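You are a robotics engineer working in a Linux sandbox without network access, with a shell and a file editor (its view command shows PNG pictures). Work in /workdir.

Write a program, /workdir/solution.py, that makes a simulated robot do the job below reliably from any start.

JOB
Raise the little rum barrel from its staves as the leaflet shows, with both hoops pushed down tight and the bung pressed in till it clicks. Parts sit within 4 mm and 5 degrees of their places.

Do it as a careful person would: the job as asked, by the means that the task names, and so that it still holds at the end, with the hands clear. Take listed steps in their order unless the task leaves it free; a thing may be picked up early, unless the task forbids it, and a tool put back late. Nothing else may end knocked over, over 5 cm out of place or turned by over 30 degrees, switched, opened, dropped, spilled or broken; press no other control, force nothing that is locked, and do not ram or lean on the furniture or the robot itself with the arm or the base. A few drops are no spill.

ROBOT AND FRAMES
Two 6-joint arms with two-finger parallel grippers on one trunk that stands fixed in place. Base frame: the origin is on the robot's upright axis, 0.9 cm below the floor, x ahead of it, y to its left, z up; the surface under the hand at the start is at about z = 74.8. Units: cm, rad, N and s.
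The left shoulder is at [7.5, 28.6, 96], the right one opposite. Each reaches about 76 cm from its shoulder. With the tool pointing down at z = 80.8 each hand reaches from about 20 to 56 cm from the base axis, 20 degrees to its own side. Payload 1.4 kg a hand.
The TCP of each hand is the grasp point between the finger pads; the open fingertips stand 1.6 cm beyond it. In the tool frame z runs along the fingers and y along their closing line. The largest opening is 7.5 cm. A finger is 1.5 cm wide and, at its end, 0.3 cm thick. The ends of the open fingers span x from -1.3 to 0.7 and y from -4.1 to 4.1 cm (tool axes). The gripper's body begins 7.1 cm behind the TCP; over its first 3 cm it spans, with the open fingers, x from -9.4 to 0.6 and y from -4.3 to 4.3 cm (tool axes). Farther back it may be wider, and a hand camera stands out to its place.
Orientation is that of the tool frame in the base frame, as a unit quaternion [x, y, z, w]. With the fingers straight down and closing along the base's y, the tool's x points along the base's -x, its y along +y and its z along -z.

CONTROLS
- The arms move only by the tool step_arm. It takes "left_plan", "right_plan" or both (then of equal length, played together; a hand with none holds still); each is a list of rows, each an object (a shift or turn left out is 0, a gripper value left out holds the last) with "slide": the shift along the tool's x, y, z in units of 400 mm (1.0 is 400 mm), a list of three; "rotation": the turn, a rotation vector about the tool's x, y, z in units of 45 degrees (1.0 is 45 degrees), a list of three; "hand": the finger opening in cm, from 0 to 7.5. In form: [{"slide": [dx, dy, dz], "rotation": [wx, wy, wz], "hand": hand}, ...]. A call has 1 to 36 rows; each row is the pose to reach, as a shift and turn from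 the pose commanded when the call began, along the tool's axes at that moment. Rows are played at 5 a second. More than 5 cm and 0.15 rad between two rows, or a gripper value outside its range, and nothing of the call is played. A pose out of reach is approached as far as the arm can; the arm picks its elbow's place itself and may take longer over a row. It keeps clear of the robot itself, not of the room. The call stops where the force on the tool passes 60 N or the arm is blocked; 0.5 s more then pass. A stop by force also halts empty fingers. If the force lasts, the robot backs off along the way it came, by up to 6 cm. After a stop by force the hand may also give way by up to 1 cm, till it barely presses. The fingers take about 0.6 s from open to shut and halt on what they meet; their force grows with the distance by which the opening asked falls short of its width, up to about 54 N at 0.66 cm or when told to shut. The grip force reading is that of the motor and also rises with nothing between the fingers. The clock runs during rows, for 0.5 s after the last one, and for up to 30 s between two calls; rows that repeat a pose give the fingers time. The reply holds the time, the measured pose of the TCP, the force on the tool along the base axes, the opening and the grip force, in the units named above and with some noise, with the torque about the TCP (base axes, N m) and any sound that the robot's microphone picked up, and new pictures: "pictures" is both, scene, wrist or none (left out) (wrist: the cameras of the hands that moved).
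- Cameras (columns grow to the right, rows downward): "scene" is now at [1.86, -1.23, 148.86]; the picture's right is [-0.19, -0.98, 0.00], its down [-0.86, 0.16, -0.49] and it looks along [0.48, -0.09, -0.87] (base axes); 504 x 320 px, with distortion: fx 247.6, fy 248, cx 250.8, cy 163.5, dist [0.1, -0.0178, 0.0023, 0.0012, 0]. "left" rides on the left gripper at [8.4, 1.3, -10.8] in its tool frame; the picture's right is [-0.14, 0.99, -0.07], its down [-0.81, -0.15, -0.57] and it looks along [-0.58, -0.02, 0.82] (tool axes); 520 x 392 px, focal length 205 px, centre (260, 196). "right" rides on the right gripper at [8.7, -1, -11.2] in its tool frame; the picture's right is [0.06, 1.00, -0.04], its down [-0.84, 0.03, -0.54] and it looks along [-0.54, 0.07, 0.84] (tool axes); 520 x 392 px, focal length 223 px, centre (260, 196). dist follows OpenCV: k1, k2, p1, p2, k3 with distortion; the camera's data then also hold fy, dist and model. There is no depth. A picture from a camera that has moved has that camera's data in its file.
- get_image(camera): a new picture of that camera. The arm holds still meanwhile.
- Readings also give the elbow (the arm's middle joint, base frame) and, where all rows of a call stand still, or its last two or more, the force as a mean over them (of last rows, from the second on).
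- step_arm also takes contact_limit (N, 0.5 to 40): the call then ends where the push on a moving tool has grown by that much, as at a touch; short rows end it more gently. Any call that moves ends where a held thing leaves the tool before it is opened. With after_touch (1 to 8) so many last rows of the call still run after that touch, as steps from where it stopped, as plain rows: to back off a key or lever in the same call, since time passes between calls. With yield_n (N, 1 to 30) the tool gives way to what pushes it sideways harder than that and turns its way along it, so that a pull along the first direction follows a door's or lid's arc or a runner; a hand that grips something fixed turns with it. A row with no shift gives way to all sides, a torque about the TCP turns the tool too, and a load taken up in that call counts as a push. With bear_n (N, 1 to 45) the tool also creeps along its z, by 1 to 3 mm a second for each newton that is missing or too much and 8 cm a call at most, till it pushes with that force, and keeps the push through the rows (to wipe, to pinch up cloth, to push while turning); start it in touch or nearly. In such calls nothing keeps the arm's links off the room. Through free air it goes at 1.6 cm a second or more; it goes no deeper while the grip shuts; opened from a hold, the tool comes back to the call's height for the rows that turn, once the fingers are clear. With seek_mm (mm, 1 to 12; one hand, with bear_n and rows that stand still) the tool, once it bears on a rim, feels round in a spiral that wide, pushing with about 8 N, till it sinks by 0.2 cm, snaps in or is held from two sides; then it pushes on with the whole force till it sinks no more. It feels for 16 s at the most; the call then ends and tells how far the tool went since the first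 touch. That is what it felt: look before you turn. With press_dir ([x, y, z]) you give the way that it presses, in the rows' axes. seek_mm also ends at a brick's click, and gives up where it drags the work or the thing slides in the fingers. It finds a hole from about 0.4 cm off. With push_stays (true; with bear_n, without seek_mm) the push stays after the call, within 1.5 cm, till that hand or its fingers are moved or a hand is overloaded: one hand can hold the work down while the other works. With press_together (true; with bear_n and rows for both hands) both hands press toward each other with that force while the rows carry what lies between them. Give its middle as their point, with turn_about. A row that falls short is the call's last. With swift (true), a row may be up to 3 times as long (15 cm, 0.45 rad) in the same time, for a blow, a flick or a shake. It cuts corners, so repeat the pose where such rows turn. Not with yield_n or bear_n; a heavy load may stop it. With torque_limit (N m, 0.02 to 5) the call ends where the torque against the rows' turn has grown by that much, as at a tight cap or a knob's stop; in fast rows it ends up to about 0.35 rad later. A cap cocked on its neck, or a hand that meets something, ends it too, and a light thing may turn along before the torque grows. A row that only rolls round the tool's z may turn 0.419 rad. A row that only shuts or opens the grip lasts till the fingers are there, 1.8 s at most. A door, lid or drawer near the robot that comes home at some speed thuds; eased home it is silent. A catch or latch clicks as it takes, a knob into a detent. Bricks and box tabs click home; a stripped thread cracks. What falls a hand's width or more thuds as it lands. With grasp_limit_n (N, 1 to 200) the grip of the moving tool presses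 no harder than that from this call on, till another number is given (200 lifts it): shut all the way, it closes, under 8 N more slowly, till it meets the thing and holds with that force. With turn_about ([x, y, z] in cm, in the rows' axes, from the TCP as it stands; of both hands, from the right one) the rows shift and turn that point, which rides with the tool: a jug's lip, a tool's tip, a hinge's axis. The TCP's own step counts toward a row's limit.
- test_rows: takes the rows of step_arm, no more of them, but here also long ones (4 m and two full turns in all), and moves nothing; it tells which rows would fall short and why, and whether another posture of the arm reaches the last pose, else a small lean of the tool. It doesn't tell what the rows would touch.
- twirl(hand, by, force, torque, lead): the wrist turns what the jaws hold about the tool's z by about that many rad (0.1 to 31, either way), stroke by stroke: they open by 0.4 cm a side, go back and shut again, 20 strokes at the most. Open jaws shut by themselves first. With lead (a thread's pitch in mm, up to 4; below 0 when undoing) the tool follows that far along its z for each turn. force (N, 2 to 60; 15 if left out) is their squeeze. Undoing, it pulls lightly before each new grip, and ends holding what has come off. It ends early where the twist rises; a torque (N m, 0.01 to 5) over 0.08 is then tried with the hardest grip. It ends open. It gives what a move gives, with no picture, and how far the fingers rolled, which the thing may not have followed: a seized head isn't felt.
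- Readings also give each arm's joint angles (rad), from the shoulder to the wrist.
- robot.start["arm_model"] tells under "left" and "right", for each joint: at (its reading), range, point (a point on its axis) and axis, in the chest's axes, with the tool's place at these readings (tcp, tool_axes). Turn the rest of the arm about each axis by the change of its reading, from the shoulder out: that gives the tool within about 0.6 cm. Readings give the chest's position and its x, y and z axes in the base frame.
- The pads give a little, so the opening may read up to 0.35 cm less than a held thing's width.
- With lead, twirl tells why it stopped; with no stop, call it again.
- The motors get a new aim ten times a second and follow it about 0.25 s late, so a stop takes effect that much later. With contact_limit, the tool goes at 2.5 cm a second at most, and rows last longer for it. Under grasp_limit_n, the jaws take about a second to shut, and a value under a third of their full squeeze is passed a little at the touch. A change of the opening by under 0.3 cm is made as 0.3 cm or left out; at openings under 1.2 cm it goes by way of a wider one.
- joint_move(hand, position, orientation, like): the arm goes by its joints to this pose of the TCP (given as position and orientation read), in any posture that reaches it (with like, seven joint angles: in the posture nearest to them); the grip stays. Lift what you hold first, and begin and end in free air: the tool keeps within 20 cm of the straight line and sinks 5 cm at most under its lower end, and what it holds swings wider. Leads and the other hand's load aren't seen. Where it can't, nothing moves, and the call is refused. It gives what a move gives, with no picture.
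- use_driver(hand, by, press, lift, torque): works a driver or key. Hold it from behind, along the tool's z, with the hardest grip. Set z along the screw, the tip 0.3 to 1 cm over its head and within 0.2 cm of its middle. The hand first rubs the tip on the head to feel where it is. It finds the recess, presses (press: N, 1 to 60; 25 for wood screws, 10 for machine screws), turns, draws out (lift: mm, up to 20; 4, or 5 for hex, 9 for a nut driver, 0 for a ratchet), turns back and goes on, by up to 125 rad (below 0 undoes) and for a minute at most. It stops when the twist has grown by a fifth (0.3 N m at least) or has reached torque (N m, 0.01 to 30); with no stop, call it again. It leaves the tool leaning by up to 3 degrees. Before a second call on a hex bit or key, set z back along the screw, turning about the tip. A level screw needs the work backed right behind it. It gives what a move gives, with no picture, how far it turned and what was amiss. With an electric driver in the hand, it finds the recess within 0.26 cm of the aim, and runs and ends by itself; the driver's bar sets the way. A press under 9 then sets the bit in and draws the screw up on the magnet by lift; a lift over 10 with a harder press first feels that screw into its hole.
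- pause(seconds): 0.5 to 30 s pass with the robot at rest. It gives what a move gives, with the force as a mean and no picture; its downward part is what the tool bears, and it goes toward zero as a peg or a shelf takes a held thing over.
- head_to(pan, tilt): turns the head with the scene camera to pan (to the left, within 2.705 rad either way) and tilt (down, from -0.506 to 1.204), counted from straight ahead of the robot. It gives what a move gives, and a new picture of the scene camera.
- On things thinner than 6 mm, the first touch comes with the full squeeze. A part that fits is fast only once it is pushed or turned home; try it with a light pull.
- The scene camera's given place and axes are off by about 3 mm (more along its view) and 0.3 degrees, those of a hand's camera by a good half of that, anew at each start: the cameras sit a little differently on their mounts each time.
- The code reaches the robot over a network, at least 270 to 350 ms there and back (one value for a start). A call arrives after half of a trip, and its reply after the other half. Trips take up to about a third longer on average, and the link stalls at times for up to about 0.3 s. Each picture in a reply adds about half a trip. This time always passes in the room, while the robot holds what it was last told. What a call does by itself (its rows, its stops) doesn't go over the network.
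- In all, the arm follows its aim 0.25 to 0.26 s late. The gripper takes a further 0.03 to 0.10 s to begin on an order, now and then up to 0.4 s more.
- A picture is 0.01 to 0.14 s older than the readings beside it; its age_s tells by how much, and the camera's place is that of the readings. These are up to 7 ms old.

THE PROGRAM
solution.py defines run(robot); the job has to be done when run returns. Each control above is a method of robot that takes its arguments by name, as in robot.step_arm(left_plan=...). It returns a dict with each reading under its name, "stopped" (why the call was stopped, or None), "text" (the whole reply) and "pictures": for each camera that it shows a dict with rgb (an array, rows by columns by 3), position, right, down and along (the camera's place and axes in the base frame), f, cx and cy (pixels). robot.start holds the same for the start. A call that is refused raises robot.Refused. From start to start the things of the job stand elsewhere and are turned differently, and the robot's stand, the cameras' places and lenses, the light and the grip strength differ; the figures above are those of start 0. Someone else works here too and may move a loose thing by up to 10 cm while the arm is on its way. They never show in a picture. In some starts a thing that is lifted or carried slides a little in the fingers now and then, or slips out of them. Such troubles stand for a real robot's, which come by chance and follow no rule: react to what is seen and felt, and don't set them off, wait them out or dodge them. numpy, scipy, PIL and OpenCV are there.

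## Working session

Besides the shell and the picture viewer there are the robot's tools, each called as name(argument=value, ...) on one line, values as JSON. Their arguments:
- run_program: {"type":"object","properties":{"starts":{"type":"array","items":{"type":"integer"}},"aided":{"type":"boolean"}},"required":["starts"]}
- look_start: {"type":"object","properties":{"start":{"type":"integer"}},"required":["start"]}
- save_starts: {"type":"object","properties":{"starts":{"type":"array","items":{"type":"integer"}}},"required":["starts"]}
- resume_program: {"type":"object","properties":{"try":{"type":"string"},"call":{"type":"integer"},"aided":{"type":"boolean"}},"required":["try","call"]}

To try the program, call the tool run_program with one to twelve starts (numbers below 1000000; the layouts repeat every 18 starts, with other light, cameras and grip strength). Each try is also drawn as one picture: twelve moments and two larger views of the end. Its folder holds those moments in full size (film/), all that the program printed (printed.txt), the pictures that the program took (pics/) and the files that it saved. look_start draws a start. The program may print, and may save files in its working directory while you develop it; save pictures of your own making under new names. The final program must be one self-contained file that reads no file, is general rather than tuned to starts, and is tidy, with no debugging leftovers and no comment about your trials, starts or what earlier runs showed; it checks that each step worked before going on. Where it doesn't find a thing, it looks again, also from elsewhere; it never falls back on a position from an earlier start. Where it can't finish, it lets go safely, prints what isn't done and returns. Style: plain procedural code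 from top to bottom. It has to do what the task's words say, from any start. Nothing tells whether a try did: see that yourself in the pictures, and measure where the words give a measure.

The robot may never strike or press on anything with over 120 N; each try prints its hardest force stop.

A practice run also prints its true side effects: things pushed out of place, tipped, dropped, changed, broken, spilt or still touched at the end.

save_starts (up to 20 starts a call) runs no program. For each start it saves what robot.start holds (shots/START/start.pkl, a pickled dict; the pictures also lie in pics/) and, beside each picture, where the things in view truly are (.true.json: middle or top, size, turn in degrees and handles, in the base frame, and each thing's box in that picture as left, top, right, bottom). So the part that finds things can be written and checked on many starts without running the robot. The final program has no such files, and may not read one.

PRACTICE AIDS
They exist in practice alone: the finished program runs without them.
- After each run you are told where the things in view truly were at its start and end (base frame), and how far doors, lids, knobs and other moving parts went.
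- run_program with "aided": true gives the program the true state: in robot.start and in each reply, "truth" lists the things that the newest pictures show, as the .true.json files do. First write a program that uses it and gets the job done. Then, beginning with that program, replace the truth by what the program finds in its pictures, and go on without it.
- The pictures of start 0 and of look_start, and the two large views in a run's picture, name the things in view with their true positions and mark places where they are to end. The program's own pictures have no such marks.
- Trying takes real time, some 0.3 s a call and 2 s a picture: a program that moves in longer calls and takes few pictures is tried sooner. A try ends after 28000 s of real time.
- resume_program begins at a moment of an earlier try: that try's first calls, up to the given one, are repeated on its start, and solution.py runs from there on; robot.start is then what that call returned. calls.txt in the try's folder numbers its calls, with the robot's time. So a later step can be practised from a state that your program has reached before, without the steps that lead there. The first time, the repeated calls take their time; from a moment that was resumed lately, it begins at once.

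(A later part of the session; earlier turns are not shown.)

run_program(starts=[182,183,184,185,186,187,188,189,190,191,192,193])

```text
start 182: the program ran to its end; ended at 4085 s after 2005 calls; force stops 0; side effects: none; picture: runs/067_start182/film.png
truly, at the start (base frame, cm): barrel foot middle [52.7, 2.7, 76.2], turned -92.0 degrees; tap stave middle [38.1, 2.4, 75.8], turned 14.0 degrees; oak stave middle [66.5, 14.0, 74.8], turned 43.0 degrees; oak stave middle [30.0, 18.9, 74.8], turned -31.0 degrees; oak stave middle [36.7, 31.4, 74.8], turned -93.0 degrees; oak stave middle [35.0, -36.1, 74.8], turned 16.0 degrees; oak stave middle [46.7, -39.7, 74.8], turned 165.0 degrees; oak stave middle [69.2, 3.8, 74.8], turned 44.0 degrees; oak stave middle [40.4, -14.6, 74.8], turned 179.0 degrees; wide hoop middle [69.7, -31.4, 74.5], turned -42.0 degrees; small hoop middle [56.7, 38.5, 74.3], turned 178.0 degrees; barrel head middle [37.5, 0.5, 74.8], turned -55.0 degrees; barrel bung middle [31.4, -12.3, 75.0], turned -174.0 degrees; bung block middle [42.6, -29.4, 76.6], turned -110.0 degrees; stave block middle [56.9, -13.0, 75.2], turned -55.0 degrees; stave block middle [48.5, 20.8, 77.4], turned -80.0 degrees
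truly, at the end (base frame, cm): barrel foot middle [38.7, 2.8, 76.2], turned -46.0 degrees; tap stave middle [33.4, -2.2, 84.0], turned -47.0 degrees; oak stave middle [34.9, 6.8, 84.0], turned -137.0 degrees; oak stave middle [42.4, -1.2, 84.0], turned 43.0 degrees; oak stave middle [38.9, 8.3, 84.0], turned 178.0 degrees; oak stave middle [42.7, 6.5, 84.0], turned 133.0 degrees; oak stave middle [44.2, 2.6, 84.0], turned 88.0 degrees; oak stave middle [33.2, 3.0, 84.0], turned -92.0 degrees; oak stave middle [38.5, -2.7, 84.0], turned -2.0 degrees; wide hoop middle [38.7, 2.8, 88.1], turned 23.0 degrees; small hoop middle [38.7, 2.8, 91.1], turned 97.0 degrees; barrel head middle [38.7, 2.8, 91.6], turned -137.0 degrees; barrel bung middle [38.7, 2.8, 92.8], turned -108.0 degrees; bung block middle [42.6, -29.4, 76.6], turned -110.0 degrees; stave block middle [48.5, 20.8, 77.4], turned -80.0 degrees
Trouble: the left hand stayed 3.9 cm off its aim
Trouble: the foot's rivets were not to be seen
Trouble: the right hand missed its grip on the oak stave
Trouble: the right hand missed its grip on the oak stave
Trouble: no hand could take the oak stave as it lay
Trouble: the left hand missed its grip on the oak stave
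Trouble: the oak stave is not where it was thought to be
Trouble: the bung is not where it was thought to be
Trouble: the right hand stayed 0.8 cm off its aim

start 183: the program ran to its end; ended at 8163 s after 3730 calls; force stops 1, the hardest at 60 N; side effects: none; picture: runs/067_start183/film.png
truly, at the start (base frame, cm): barrel foot middle [45.2, 3.3, 76.9], turned 6.0 degrees; tap stave middle [31.6, 22.2, 82.9], turned -89.0 degrees; oak stave middle [22.5, 21.7, 75.6], turned 93.0 degrees; oak stave middle [57.3, 33.4, 75.6], turned -56.0 degrees; oak stave middle [59.4, 18.7, 75.5], turned 30.0 degrees; oak stave middle [24.2, -1.7, 75.5], turned 27.0 degrees; oak stave middle [25.1, -13.2, 75.6], turned -149.0 degrees; oak stave middle [57.0, 5.9, 75.5], turned 173.0 degrees; oak stave middle [59.7, -7.6, 75.6], turned 162.0 degrees; wide hoop middle [50.0, -34.1, 75.3], turned 28.0 degrees; small hoop middle [36.1, 41.3, 75.1], turned -139.0 degrees; barrel head middle [25.2, 11.4, 75.6], turned -67.0 degrees; barrel bung middle [46.7, -20.2, 75.8], turned -70.0 degrees; stave block middle [43.2, -12.5, 75.9], turned -89.0 degrees; bung block middle [33.5, -29.3, 75.5], turned -59.0 degrees; stave block middle [42.3, 22.5, 75.9], turned -88.0 degrees
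truly, at the end (base frame, cm): barrel foot middle [39.2, 2.6, 75.7], turned 21.0 degrees; tap stave middle [40.8, -2.2, 84.7], turned 20.0 degrees; oak stave middle [22.5, 21.7, 75.6], turned 93.0 degrees; oak stave middle [44.6, 37.2, 75.5], turned 21.0 degrees; oak stave middle [60.1, 17.8, 75.5], turned 26.0 degrees; oak stave middle [43.3, 2.1, 84.0], turned 64.0 degrees; oak stave middle [36.6, 9.3, 82.0], turned -159.0 degrees; oak stave middle [43.7, 6.1, 83.2], turned 110.0 degrees; oak stave middle [40.7, 9.2, 82.3], turned 157.0 degrees; wide hoop middle [50.0, -34.1, 75.3], turned 28.0 degrees; small hoop middle [28.6, 45.5, 75.1], turned 142.0 degrees; barrel head middle [25.2, 11.4, 75.6], turned -67.0 degrees; barrel bung middle [46.7, -20.2, 75.8], turned -70.0 degrees; bung block middle [33.5, -29.3, 75.5], turned -59.0 degrees; stave block middle [42.3, 22.4, 75.9], turned -89.0 degrees; stave block middle [43.2, -12.5, 75.9], turned -89.0 degrees
Trouble: the right arm was stopped: stopped in row 1 (right hand): the force on the tool passed its limit at 60 N (the readings are from after the stop); the commanded pose is now the measured one
Trouble: the foot is not where it was thought to be
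Trouble: the tap stave is not where it was thought to be
Trouble: the tap stave is not where it was thought to be
Trouble: the oak stave is not where it was thought to be
Trouble: the oak stave does not stand in its slot
Trouble: no tap stave was found
Trouble: the oak stave does not stand in its slot
Trouble: the oak stave does not stand in its slot
Trouble: the oak stave does not stand in its slot
Trouble: no hand could take the oak stave as it lay
Trouble: no hand could take the oak stave as it lay
Trouble: no hand could take the oak stave as it lay
Trouble: no hand could take the oak stave as it lay
Trouble: no hand could take the oak stave as it lay
Trouble: no hand could take the oak stave as it lay
Trouble: no hand could take the oak stave as it lay
Trouble: no hand could take the oak stave as it lay
Trouble: no hand could take the oak stave as it lay
Trouble: no hand could take the oak stave as it lay
Trouble: no hand could take the oak stave as it lay
Trouble: the oak stave slipped out of the left hand
Trouble: the oak stave is not where it was thought to be
Trouble: the oak stave does not stand in its slot
Trouble: no hand could take the oak stave as it lay
Trouble: no hand could take the oak stave as it lay
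Trouble: the oak stave does not stand in its slot
Trouble: no hand could take the oak stave as it lay
Trouble: the oak stave is not where it was thought to be
Trouble: no hand could take the oak stave as it lay
Trouble: no hand could take the oak stave as it lay
Trouble: no hand could take the oak stave as it lay
Not done: stave 5, stave 6, stave 7, stave 8, wide hoop, head, small hoop, bung

start 184: the program ran to its end; ended at 4124 s after 2095 calls; force stops 0; side effects: none; picture: runs/067_start184/film.png
truly, at the start (base frame, cm): barrel foot middle [43.8, 11.3, 76.3], turned -67.0 degrees; tap stave middle [26.6, 27.4, 76.8], turned -143.0 degrees; oak stave middle [58.0, 32.5, 75.0], turned -166.0 degrees; oak stave middle [47.2, 37.2, 75.0], turned 71.0 degrees; oak stave middle [33.7, 33.4, 75.2], turned 111.0 degrees; oak stave middle [25.9, -10.1, 75.0], turned 95.0 degrees; oak stave middle [64.2, -9.4, 75.0], turned -28.0 degrees; oak stave middle [55.1, -16.9, 75.0], turned 59.0 degrees; oak stave middle [60.6, 5.1, 75.0], turned -87.0 degrees; wide hoop middle [47.3, 55.5, 74.7], turned 83.0 degrees; small hoop middle [63.7, -29.0, 74.6], turned -114.0 degrees; barrel head middle [28.7, 9.4, 75.0], turned 103.0 degrees; barrel bung middle [44.4, -21.1, 75.2], turned -138.0 degrees; stave block middle [41.8, 27.4, 77.4], turned -82.0 degrees; bung block middle [36.3, -18.7, 74.9], turned -71.0 degrees; stave block middle [46.9, -7.1, 77.4], turned -81.0 degrees
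truly, at the end (base frame, cm): barrel foot middle [43.8, 11.3, 76.3], turned -67.0 degrees; tap stave middle [37.7, 8.7, 83.5], turned -66.0 degrees; oak stave middle [41.8, 16.0, 83.5], turned -156.0 degrees; oak stave middle [45.7, 16.0, 83.5], turned 159.0 degrees; oak stave middle [39.1, 13.2, 83.5], turned -111.0 degrees; oak stave middle [48.5, 13.4, 83.5], turned 114.0 degrees; oak stave middle [42.0, 6.6, 83.5], turned -21.0 degrees; oak stave middle [48.6, 9.5, 83.5], turned 69.0 degrees; oak stave middle [45.9, 6.7, 83.5], turned 24.0 degrees; wide hoop middle [43.9, 11.4, 87.0], turned 5.0 degrees; small hoop middle [43.8, 11.4, 90.1], turned -91.0 degrees; barrel head middle [43.8, 11.3, 90.5], turned -156.0 degrees; barrel bung middle [43.8, 11.3, 91.7], turned -176.0 degrees; stave block middle [41.8, 27.6, 77.4], turned -80.0 degrees; bung block middle [36.3, -18.7, 74.9], turned -71.0 degrees
Trouble: the left hand missed its grip on the oak stave
Trouble: the left hand missed its grip on the oak stave
Trouble: no hand could take the oak stave as it lay
Trouble: the left hand missed its grip on the oak stave
Trouble: no hand could take the oak stave as it lay
Trouble: the left hand missed its grip on the tap stave
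Trouble: the left hand stayed 1.2 cm off its aim
Trouble: no hand could take the tap stave as it lay
Trouble: the left hand missed its grip on the tap stave
Trouble: no hand could take the tap stave as it lay
Trouble: the oak stave is not where it was thought to be

start 185: the program ran to its end; ended at 4599 s after 2300 calls; force stops 0; side effects: none; picture: runs/067_start185/film.png
truly, at the start (base frame, cm): barrel foot middle [44.3, -6.2, 76.8], turned -107.0 degrees; tap stave middle [35.7, 25.2, 75.4], turned -118.0 degrees; oak stave middle [56.2, 21.4, 75.4], turned -139.0 degrees; oak stave middle [65.2, 20.9, 75.8], turned 114.0 degrees; oak stave middle [64.3, 24.8, 76.1], turned -176.0 degrees; oak stave middle [22.2, -12.4, 75.5], turned -5.0 degrees; oak stave middle [53.0, -15.4, 77.5], turned -131.0 degrees; oak stave middle [57.0, -6.7, 75.4], turned 176.0 degrees; oak stave middle [54.2, -27.9, 75.4], turned 11.0 degrees; wide hoop middle [49.1, -52.0, 75.1], turned 34.0 degrees; small hoop middle [45.7, 35.0, 74.9], turned 108.0 degrees; barrel head middle [24.7, -2.6, 75.4], turned -52.0 degrees; barrel bung middle [22.8, -28.8, 75.7], turned -93.0 degrees; stave block middle [40.8, -26.9, 78.1], turned -142.0 degrees; bung block middle [20.6, -36.5, 75.3], turned -93.0 degrees; stave block middle [40.4, 9.0, 75.8], turned -93.0 degrees
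truly, at the end (base frame, cm): barrel foot middle [44.3, -6.3, 76.8], turned -107.0 degrees; tap stave middle [37.2, -4.1, 84.9], turned -107.0 degrees; oak stave middle [46.0, -0.9, 84.9], turned 163.0 degrees; oak stave middle [49.3, -3.7, 84.9], turned 118.0 degrees; oak stave middle [49.7, -7.9, 84.9], turned 73.0 degrees; oak stave middle [41.7, -1.3, 84.9], turned -153.0 degrees; oak stave middle [47.0, -11.3, 84.9], turned 28.0 degrees; oak stave middle [39.3, -8.9, 84.9], turned -62.0 degrees; oak stave middle [42.7, -11.7, 84.9], turned -17.0 degrees; wide hoop middle [44.3, -6.2, 88.7], turned 83.0 degrees; small hoop middle [44.4, -6.3, 92.3], turned 108.0 degrees; barrel head middle [44.4, -6.3, 92.7], turned 28.0 degrees; barrel bung middle [44.4, -6.3, 94.0], turned 82.0 degrees; stave block middle [41.1, -27.2, 78.1], turned -142.0 degrees
Trouble: the left hand missed its grip on the oak stave
Trouble: out of the left arm's reach
Trouble: no hand could take the oak stave as it lay
Trouble: the left hand missed its grip on the oak stave
Trouble: the left hand missed its grip on the oak stave
Trouble: no hand could take the oak stave as it lay
Trouble: no hand could take the oak stave as it lay
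Trouble: no hand could take the oak stave as it lay
Trouble: no hand could take the oak stave as it lay
Trouble: the right arm was stopped: out of reach
Trouble: no hand could take the oak stave as it lay

start 186: the program ran to its end; ended at 2775 s after 1570 calls; force stops 0; side effects: none; picture: runs/067_start186/film.png
truly, at the start (base frame, cm): barrel foot middle [55.9, -2.9, 77.4], turned -146.0 degrees; tap stave middle [34.5, 3.4, 77.6], turned 116.0 degrees; oak stave middle [52.6, 35.6, 76.0], turned -33.0 degrees; oak stave middle [61.2, 15.6, 76.0], turned -163.0 degrees; oak stave middle [51.6, 14.7, 83.6], turned -92.0 degrees; oak stave middle [44.1, -6.8, 76.0], turned 36.0 degrees; oak stave middle [29.5, -28.1, 76.0], turned 41.0 degrees; oak stave middle [31.6, -37.4, 76.0], turned -133.0 degrees; oak stave middle [34.8, -22.4, 76.0], turned 19.0 degrees; wide hoop middle [34.9, 28.8, 75.7], turned 108.0 degrees; small hoop middle [54.4, -35.5, 75.6], turned -32.0 degrees; barrel head middle [33.5, -5.5, 76.0], turned -70.0 degrees; barrel bung middle [40.8, -43.0, 76.3], turned -157.0 degrees; stave block middle [43.9, 14.9, 76.4], turned -92.0 degrees; stave block middle [52.6, -21.8, 76.4], turned -87.0 degrees; bung block middle [41.4, -35.4, 75.9], turned -77.0 degrees
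truly, at the end (base frame, cm): barrel foot middle [42.3, -6.3, 77.4], turned -97.0 degrees; tap stave middle [35.1, -5.5, 85.3], turned -96.0 degrees; oak stave middle [45.8, -10.6, 85.2], turned 39.0 degrees; oak stave middle [39.0, -2.0, 85.2], turned -142.0 degrees; oak stave middle [47.8, -6.9, 85.2], turned 83.0 degrees; oak stave middle [41.8, -11.8, 85.2], turned -6.0 degrees; oak stave middle [46.7, -2.9, 85.2], turned 128.0 degrees; oak stave middle [43.0, -0.8, 85.2], turned 174.0 degrees; oak stave middle [38.1, -9.7, 85.2], turned -51.0 degrees; wide hoop middle [42.4, -6.3, 89.0], turned 148.0 degrees; small hoop middle [42.4, -6.3, 92.5], turned 12.0 degrees; barrel head middle [42.4, -6.4, 92.9], turned -96.0 degrees; barrel bung middle [42.4, -6.4, 94.1], turned -173.0 degrees; bung block middle [41.4, -35.4, 75.9], turned -77.0 degrees; stave block middle [52.6, -21.8, 76.4], turned -87.0 degrees; stave block middle [43.9, 14.9, 76.4], turned -92.0 degrees
Trouble: the head is not where it was thought to be
Trouble: the foot is not where it was thought to be
Trouble: the head slipped out of the left hand

start 187: the program ran to its end; ended at 3766 s after 1903 calls; force stops 0; side effects: none; picture: runs/067_start187/film.png
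truly, at the start (base frame, cm): barrel foot middle [50.9, -13.5, 77.0], turned -105.0 degrees; tap stave middle [39.7, 11.4, 77.3], turned -64.0 degrees; oak stave middle [67.8, 7.5, 75.9], turned 32.0 degrees; oak stave middle [31.8, -0.8, 75.7], turned -99.0 degrees; oak stave middle [61.7, 13.7, 75.7], turned 105.0 degrees; oak stave middle [65.7, -23.1, 75.7], turned 3.0 degrees; oak stave middle [35.5, -26.4, 75.7], turned 133.0 degrees; oak stave middle [63.3, -39.0, 75.7], turned 111.0 degrees; oak stave middle [26.4, -36.2, 75.7], turned 68.0 degrees; wide hoop middle [44.7, 23.2, 75.4], turned -154.0 degrees; small hoop middle [52.8, -52.1, 75.3], turned 111.0 degrees; barrel head middle [33.6, -11.2, 75.7], turned 124.0 degrees; barrel bung middle [36.8, -40.0, 76.0], turned 110.0 degrees; stave block middle [48.1, -33.5, 76.1], turned -94.0 degrees; bung block middle [31.0, -45.2, 75.6], turned -60.0 degrees; stave block middle [50.3, 1.4, 76.1], turned -94.0 degrees
truly, at the end (base frame, cm): barrel foot middle [43.8, -12.0, 77.0], turned -73.0 degrees; tap stave middle [37.3, -13.9, 84.3], turned -73.0 degrees; oak stave middle [42.3, -7.1, 84.3], turned -163.0 degrees; oak stave middle [48.3, -14.4, 84.3], turned 62.0 degrees; oak stave middle [39.3, -9.6, 84.3], turned -119.0 degrees; oak stave middle [48.7, -10.5, 84.3], turned 107.0 degrees; oak stave middle [41.3, -16.5, 84.3], turned -28.0 degrees; oak stave middle [46.2, -7.5, 84.3], turned 152.0 degrees; oak stave middle [45.2, -16.9, 84.3], turned 17.0 degrees; wide hoop middle [43.8, -12.1, 88.1], turned 48.0 degrees; small hoop middle [43.8, -11.9, 91.3], turned -176.0 degrees; barrel head middle [43.8, -12.0, 91.4], turned -28.0 degrees; barrel bung middle [43.8, -12.0, 92.6], turned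 -120.0 degrees; bung block middle [31.0, -45.2, 75.6], turned -60.0 degrees; stave block middle [48.1, -33.5, 76.1], turned -94.0 degrees
Trouble: the oak stave is not where it was thought to be
Trouble: no hand could take the oak stave as it lay
Trouble: the left hand missed its grip on the oak stave
Trouble: the left hand missed its grip on the oak stave
Trouble: no hand could take the oak stave as it lay
Trouble: the left hand missed its grip on the oak stave
Trouble: no hand could take the oak stave as it lay

start 188: the program ran to its end; ended at 3621 s after 1883 calls; force stops 0; side effects: none; picture: runs/067_start188/film.png
truly, at the start (base frame, cm): barrel foot middle [48.6, 11.8, 77.1], turned -74.0 degrees; tap stave middle [61.1, 29.8, 77.7], turned 6.0 degrees; oak stave middle [32.3, 17.5, 75.7], turned 25.0 degrees; oak stave middle [34.4, 38.5, 75.7], turned -80.0 degrees; oak stave middle [36.5, 32.2, 75.7], turned 90.0 degrees; oak stave middle [56.0, -15.7, 75.7], turned 102.0 degrees; oak stave middle [35.9, -8.5, 75.7], turned 130.0 degrees; oak stave middle [69.9, 15.8, 75.7], turned -176.0 degrees; oak stave middle [67.7, 3.1, 75.7], turned 107.0 degrees; wide hoop middle [45.8, 49.3, 75.5], turned -147.0 degrees; small hoop middle [72.1, -25.3, 75.3], turned -133.0 degrees; barrel head middle [34.0, 3.3, 75.7], turned 54.0 degrees; stave block middle [47.5, 26.1, 76.1], turned -79.0 degrees; stave block middle [55.2, -7.1, 78.2], turned -77.0 degrees; bung block middle [47.6, -23.9, 75.6], turned -135.0 degrees
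truly, at the end (base frame, cm): barrel foot middle [46.6, 10.6, 77.1], turned -85.0 degrees; tap stave middle [39.8, 9.8, 84.5], turned -84.0 degrees; oak stave middle [47.2, 5.3, 84.5], turned 6.0 degrees; oak stave middle [46.2, 15.8, 84.5], turned -174.0 degrees; oak stave middle [42.7, 13.9, 84.5], turned -129.0 degrees; oak stave middle [51.9, 11.0, 84.5], turned 96.0 degrees; oak stave middle [50.7, 7.2, 84.5], turned 51.0 degrees; oak stave middle [50.0, 14.6, 84.5], turned 141.0 degrees; oak stave middle [43.4, 6.5, 84.5], turned -39.0 degrees; wide hoop middle [46.7, 10.6, 88.4], turned -154.0 degrees; small hoop middle [46.7, 10.5, 91.4], turned -93.0 degrees; barrel head middle [46.7, 10.5, 91.7], turned 141.0 degrees; barrel bung middle [70.6, -5.7, 76.0], turned -68.0 degrees; stave block middle [47.5, 26.1, 76.1], turned -79.0 degrees; bung block middle [47.6, -23.9, 75.6], turned -135.0 degrees
Trouble: the left hand missed its grip on the oak stave
Trouble: no way to get at the bung
Trouble: no way to get at the bung
Trouble: no way to get at the bung
Trouble: no way to get at the bung
Trouble: no hand could take the bung as it lay
Trouble: no hand could take the bung as it lay
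Trouble: no hand could take the bung as it lay
Trouble: no hand could take the bung as it lay
Trouble: no hand could take the bung as it lay
Trouble: no hand could take the bung as it lay
Trouble: no hand could take the bung as it lay
Trouble: no hand could take the bung as it lay
Trouble: no hand could take the bung as it lay
Trouble: no hand could take the bung as it lay
Trouble: no hand could take the bung as it lay
Trouble: no hand could take the bung as it lay
Not done: bung

start 189: the program ran to its end; ended at 2840 s after 1516 calls; force stops 0; side effects: none; picture: runs/067_start189/film.png
truly, at the start (base frame, cm): barrel foot middle [54.7, 9.7, 77.2], turned -175.0 degrees; tap stave middle [24.7, 33.1, 77.5], turned -38.0 degrees; oak stave middle [64.4, 38.6, 75.8], turned 108.0 degrees; oak stave middle [39.6, 34.6, 75.8], turned 83.0 degrees; oak stave middle [40.8, 42.5, 75.8], turned 97.0 degrees; oak stave middle [42.7, -12.4, 75.8], turned 104.0 degrees; oak stave middle [31.6, -6.9, 75.9], turned -56.0 degrees; oak stave middle [57.1, -16.9, 75.8], turned 86.0 degrees; oak stave middle [47.8, -26.4, 75.8], turned 83.0 degrees; wide hoop middle [41.5, 51.6, 75.6], turned -130.0 degrees; small hoop middle [60.6, -30.5, 75.4], turned -87.0 degrees; barrel head middle [34.1, 11.0, 75.9], turned -24.0 degrees; barrel bung middle [36.4, 0.9, 76.1], turned 105.0 degrees; stave block middle [45.3, 29.5, 78.4], turned -80.0 degrees; bung block middle [40.9, -18.5, 75.8], turned -80.0 degrees; stave block middle [53.1, -5.9, 76.2], turned -110.0 degrees
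truly, at the end (base frame, cm): barrel foot middle [39.9, 12.2, 77.2], turned -126.0 degrees; tap stave middle [34.3, 16.3, 84.8], turned -126.0 degrees; oak stave middle [43.1, 16.5, 84.7], turned 144.0 degrees; oak stave middle [39.1, 17.4, 84.7], turned -171.0 degrees; oak stave middle [34.7, 11.4, 84.8], turned -81.0 degrees; oak stave middle [44.2, 9.1, 84.7], turned 54.0 degrees; oak stave middle [40.8, 6.9, 84.8], turned 9.0 degrees; oak stave middle [45.2, 13.0, 84.7], turned 99.0 degrees; oak stave middle [36.8, 7.9, 84.8], turned -36.0 degrees; wide hoop middle [39.9, 12.2, 88.3], turned -128.0 degrees; small hoop middle [40.0, 12.2, 91.7], turned -80.0 degrees; barrel head middle [40.0, 12.2, 92.1], turned -81.0 degrees; barrel bung middle [40.0, 12.2, 93.3], turned 34.0 degrees; stave block middle [45.3, 29.5, 78.4], turned -80.0 degrees; bung block middle [41.6, -20.2, 75.8], turned -76.0 degrees
Trouble: the oak stave slipped out of the right hand
Trouble: the right hand missed its grip on the oak stave
Trouble: the left hand stayed 0.9 cm off its aim

start 190: the program ran to its end; ended at 4168 s after 2099 calls; force stops 0; side effects: none; picture: runs/067_start190/film.png
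truly, at the start (base frame, cm): barrel foot middle [49.9, -12.1, 76.8], turned -97.0 degrees; tap stave middle [29.9, 3.7, 77.1], turned 13.0 degrees; oak stave middle [63.4, -4.2, 75.4], turned -159.0 degrees; oak stave middle [65.4, 4.7, 75.4], turned -161.0 degrees; oak stave middle [42.0, 17.9, 75.4], turned -146.0 degrees; oak stave middle [26.3, -32.2, 75.4], turned 80.0 degrees; oak stave middle [61.7, -38.4, 75.4], turned 151.0 degrees; oak stave middle [59.8, -32.0, 75.4], turned -49.0 degrees; oak stave middle [33.2, -50.3, 75.4], turned -65.0 degrees; wide hoop middle [49.7, -43.3, 75.1], turned 90.0 degrees; small hoop middle [54.2, 20.8, 75.0], turned 177.0 degrees; barrel head middle [30.1, -13.8, 75.4], turned -13.0 degrees; barrel bung middle [29.8, -38.9, 75.7], turned 146.0 degrees; bung block middle [35.2, -42.2, 75.3], turned -94.0 degrees; stave block middle [46.7, -28.0, 75.8], turned 99.0 degrees; stave block middle [47.2, 3.6, 75.8], turned -90.0 degrees
truly, at the end (base frame, cm): 
Trouble: the tap stave is not where it was thought to be
Trouble: the left arm was stopped: out of reach
Trouble: the oak stave is not where it was thought to be
Trouble: no hand could take the oak stave as it lay
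Trouble: no hand could take the oak stave as it lay
Trouble: the right arm was stopped: stopped in row 30 (right hand): the arm was blocked; the commanded pose is now the measured one
Trouble: the bung is not where it was thought to be
Trouble: the bung is not where it was thought to be

start 191: the program ran to its end; ended at 3453 s after 1846 calls; force stops 0; side effects: none; picture: runs/067_start191/film.png
truly, at the start (base frame, cm): barrel foot middle [46.7, -7.2, 76.8], turned -100.0 degrees; tap stave middle [35.2, 11.8, 82.8], turned -85.0 degrees; oak stave middle [31.8, 18.7, 75.5], turned 95.0 degrees; oak stave middle [61.8, 15.9, 75.5], turned -173.0 degrees; oak stave middle [61.2, 4.3, 75.5], turned 113.0 degrees; oak stave middle [50.0, -31.1, 76.0], turned -154.0 degrees; oak stave middle [59.3, -32.8, 75.6], turned 129.0 degrees; oak stave middle [29.3, -25.2, 75.5], turned -102.0 degrees; oak stave middle [64.1, -9.8, 75.5], turned 2.0 degrees; wide hoop middle [67.7, -43.7, 75.2], turned -174.0 degrees; small hoop middle [47.6, 31.1, 75.0], turned -108.0 degrees; barrel head middle [32.4, -5.0, 75.5], turned 74.0 degrees; barrel bung middle [28.8, -38.7, 75.7], turned 152.0 degrees; bung block middle [36.9, -41.0, 75.4], turned -86.0 degrees; stave block middle [48.4, -20.7, 75.8], turned -87.0 degrees; stave block middle [45.8, 12.7, 75.8], turned -85.0 degrees
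truly, at the end (base frame, cm): barrel foot middle [38.4, -2.1, 76.8], turned -52.0 degrees; tap stave middle [32.9, -6.5, 84.4], turned -52.0 degrees; oak stave middle [41.7, -6.3, 84.4], turned 38.0 degrees; oak stave middle [35.2, 2.1, 84.4], turned -142.0 degrees; oak stave middle [33.1, -1.5, 84.4], turned -97.0 degrees; oak stave middle [42.7, 1.2, 84.4], turned 128.0 degrees; oak stave middle [43.8, -2.8, 84.4], turned 83.0 degrees; oak stave middle [37.8, -7.4, 84.4], turned -7.0 degrees; oak stave middle [39.1, 3.2, 84.4], turned 173.0 degrees; wide hoop middle [38.5, -2.1, 88.2], turned -172.0 degrees; small hoop middle [38.4, -2.1, 91.4], turned -80.0 degrees; barrel head middle [38.4, -2.1, 91.8], turned -97.0 degrees; barrel bung middle [38.4, -2.1, 93.1], turned 179.0 degrees; bung block middle [36.9, -41.0, 75.4], turned -86.0 degrees; stave block middle [48.4, -20.7, 75.8], turned -87.0 degrees; stave block middle [45.8, 12.7, 75.8], turned -85.0 degrees
Trouble: the left hand stayed 0.9 cm off its aim
Trouble: the oak stave is not where it was thought to be
Trouble: the bung is not where it was thought to be
Trouble: no bung was found
Trouble: no bung was found
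Trouble: the bung had to be laid on its side first

start 192: the program ran to its end; ended at 2924 s after 1606 calls; force stops 1, the hardest at 60 N; side effects: none; picture: runs/067_start192/film.png
truly, at the start (base frame, cm): barrel foot middle [51.2, -8.7, 77.3], turned -99.0 degrees; tap stave middle [67.3, 13.7, 77.6], turned -1.0 degrees; oak stave middle [50.5, 27.2, 76.0], turned -2.0 degrees; oak stave middle [39.5, 20.7, 76.0], turned 160.0 degrees; oak stave middle [59.8, 0.7, 76.0], turned 22.0 degrees; oak stave middle [30.8, -16.8, 76.0], turned -61.0 degrees; oak stave middle [58.2, -31.4, 76.0], turned 139.0 degrees; oak stave middle [63.3, -13.9, 76.0], turned 164.0 degrees; oak stave middle [43.0, -31.8, 76.0], turned 78.0 degrees; wide hoop middle [67.3, 32.7, 75.7], turned -108.0 degrees; small hoop middle [42.4, -42.4, 75.6], turned 82.0 degrees; barrel head middle [34.0, -1.5, 76.0], turned 0.0 degrees; barrel bung middle [22.8, -30.4, 76.2], turned -156.0 degrees; stave block middle [44.7, -24.4, 76.4], turned -104.0 degrees; bung block middle [26.8, -36.7, 77.7], turned -116.0 degrees; stave block middle [53.6, 11.0, 78.4], turned -96.0 degrees
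truly, at the end (base frame, cm): barrel foot middle [39.2, -0.3, 77.3], turned -55.0 degrees; tap stave middle [33.8, -4.2, 84.5], turned -55.0 degrees; oak stave middle [42.2, -4.4, 84.5], turned 35.0 degrees; oak stave middle [38.4, -5.3, 84.5], turned -9.0 degrees; oak stave middle [34.2, 0.6, 84.5], turned -100.0 degrees; oak stave middle [40.1, 4.7, 84.5], turned 170.0 degrees; oak stave middle [43.4, 2.6, 84.5], turned 125.0 degrees; oak stave middle [36.3, 3.9, 84.5], turned -145.0 degrees; oak stave middle [44.3, -1.1, 84.5], turned 80.0 degrees; wide hoop middle [39.3, -0.3, 88.0], turned -128.0 degrees; small hoop middle [39.3, -0.3, 91.2], turned 170.0 degrees; barrel head middle [39.3, -0.3, 91.5], turned -55.0 degrees; barrel bung middle [39.3, -0.3, 92.7], turned -10.0 degrees; bung block middle [26.8, -36.7, 77.7], turned -116.0 degrees; stave block middle [44.7, -24.4, 76.4], turned -104.0 degrees
Trouble: the head is not where it was thought to be
Trouble: the oak stave slipped out of the right hand
Trouble: the wide hoop slipped out of the left hand
Trouble: the left arm was stopped: stopped in row 5 (left hand): the force on the tool passed its limit at 60 N (the readings are from after the stop); the commanded pose is now the measured one

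start 193: the program ran to its end; ended at 2976 s after 1625 calls; force stops 0; side effects: none; picture: runs/067_start193/film.png
truly, at the start (base frame, cm): barrel foot middle [57.2, -15.6, 75.5], turned -168.0 degrees; tap stave middle [56.4, 14.1, 74.6], turned 111.0 degrees; oak stave middle [38.2, 13.9, 74.1], turned -145.0 degrees; oak stave middle [64.1, 5.5, 74.1], turned 170.0 degrees; oak stave middle [42.7, 22.0, 74.1], turned 52.0 degrees; oak stave middle [33.5, -51.5, 74.3], turned 51.0 degrees; oak stave middle [24.8, -41.6, 74.1], turned -11.0 degrees; oak stave middle [48.3, -34.9, 81.4], turned -96.0 degrees; oak stave middle [62.7, -37.5, 74.1], turned 178.0 degrees; wide hoop middle [56.6, 28.0, 73.8], turned 105.0 degrees; small hoop middle [49.0, -50.7, 73.7], turned -10.0 degrees; barrel head middle [34.4, -15.8, 74.1], turned 25.0 degrees; barrel bung middle [33.6, -26.3, 74.4], turned 6.0 degrees; stave block middle [46.3, -34.7, 74.5], turned -95.0 degrees; bung block middle [31.3, -43.0, 74.0], turned 94.0 degrees; stave block middle [48.7, -0.4, 74.5], turned -66.0 degrees
truly, at the end (base frame, cm): barrel foot middle [45.5, -16.0, 75.5], turned -117.0 degrees; tap stave middle [39.3, -12.8, 83.0], turned -117.0 degrees; oak stave middle [50.6, -14.5, 83.0], turned 107.0 degrees; oak stave middle [48.0, -11.3, 83.0], turned 152.0 degrees; oak stave middle [43.0, -20.7, 83.0], turned -28.0 degrees; oak stave middle [50.2, -18.5, 83.0], turned 63.0 degrees; oak stave middle [47.1, -21.0, 83.0], turned 18.0 degrees; oak stave middle [40.5, -17.6, 83.0], turned -72.0 degrees; oak stave middle [43.9, -11.0, 83.0], turned -163.0 degrees; wide hoop middle [45.5, -16.0, 86.6], turned 98.0 degrees; small hoop middle [45.5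, -16.0, 89.9], turned 68.0 degrees; barrel head middle [45.5, -16.0, 90.3], turned -73.0 degrees; barrel bung middle [45.6, -16.0, 91.5], turned -59.0 degrees; bung block middle [31.4, -42.9, 74.0], turned 91.0 degrees; stave block middle [47.5, -34.6, 74.5], turned -103.0 degrees
Trouble: the right hand stayed 1.0 cm off its aim
Trouble: the right hand missed its grip on the oak stave
```

```bash
cd /workdir; ls runs/067_start190 | head; tail -30 runs/067_start190/printed.txt; ls runs/067_start190/pics | tail -8; tail -12 runs/067_start190/calls.txt
```

```text
calls.txt
film
film.png
pics
printed.txt
solution.py
Trouble: the tap stave is not where it was thought to be
Trouble: the left arm was stopped: out of reach
Trouble: the oak stave is not where it was thought to be
Trouble: no hand could take the oak stave as it lay
Trouble: no hand could take the oak stave as it lay
Trouble: the right arm was stopped: stopped in row 30 (right hand): the arm was blocked; the commanded pose is now the measured one
Trouble: the bung is not where it was thought to be
Trouble: the bung is not where it was thought to be
987_right.json
987_right.png
989_right.json
989_right.png
991_right.json
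991_right.png
993_right.json
993_right.png
2087 4142.7 s step_arm
2088 4144.6 s step_arm
2089 4146.5 s step_arm
2090 4147.8 s joint_move
2091 4149.2 s step_arm
2092 4151.2 s step_arm
2093 4151.6 s get_image
2094 4152.1 s get_image
2095 4159.8 s step_arm
2096 4160.9 s joint_move
2097 4167.1 s step_arm
2098 4168.2 s joint_move
```

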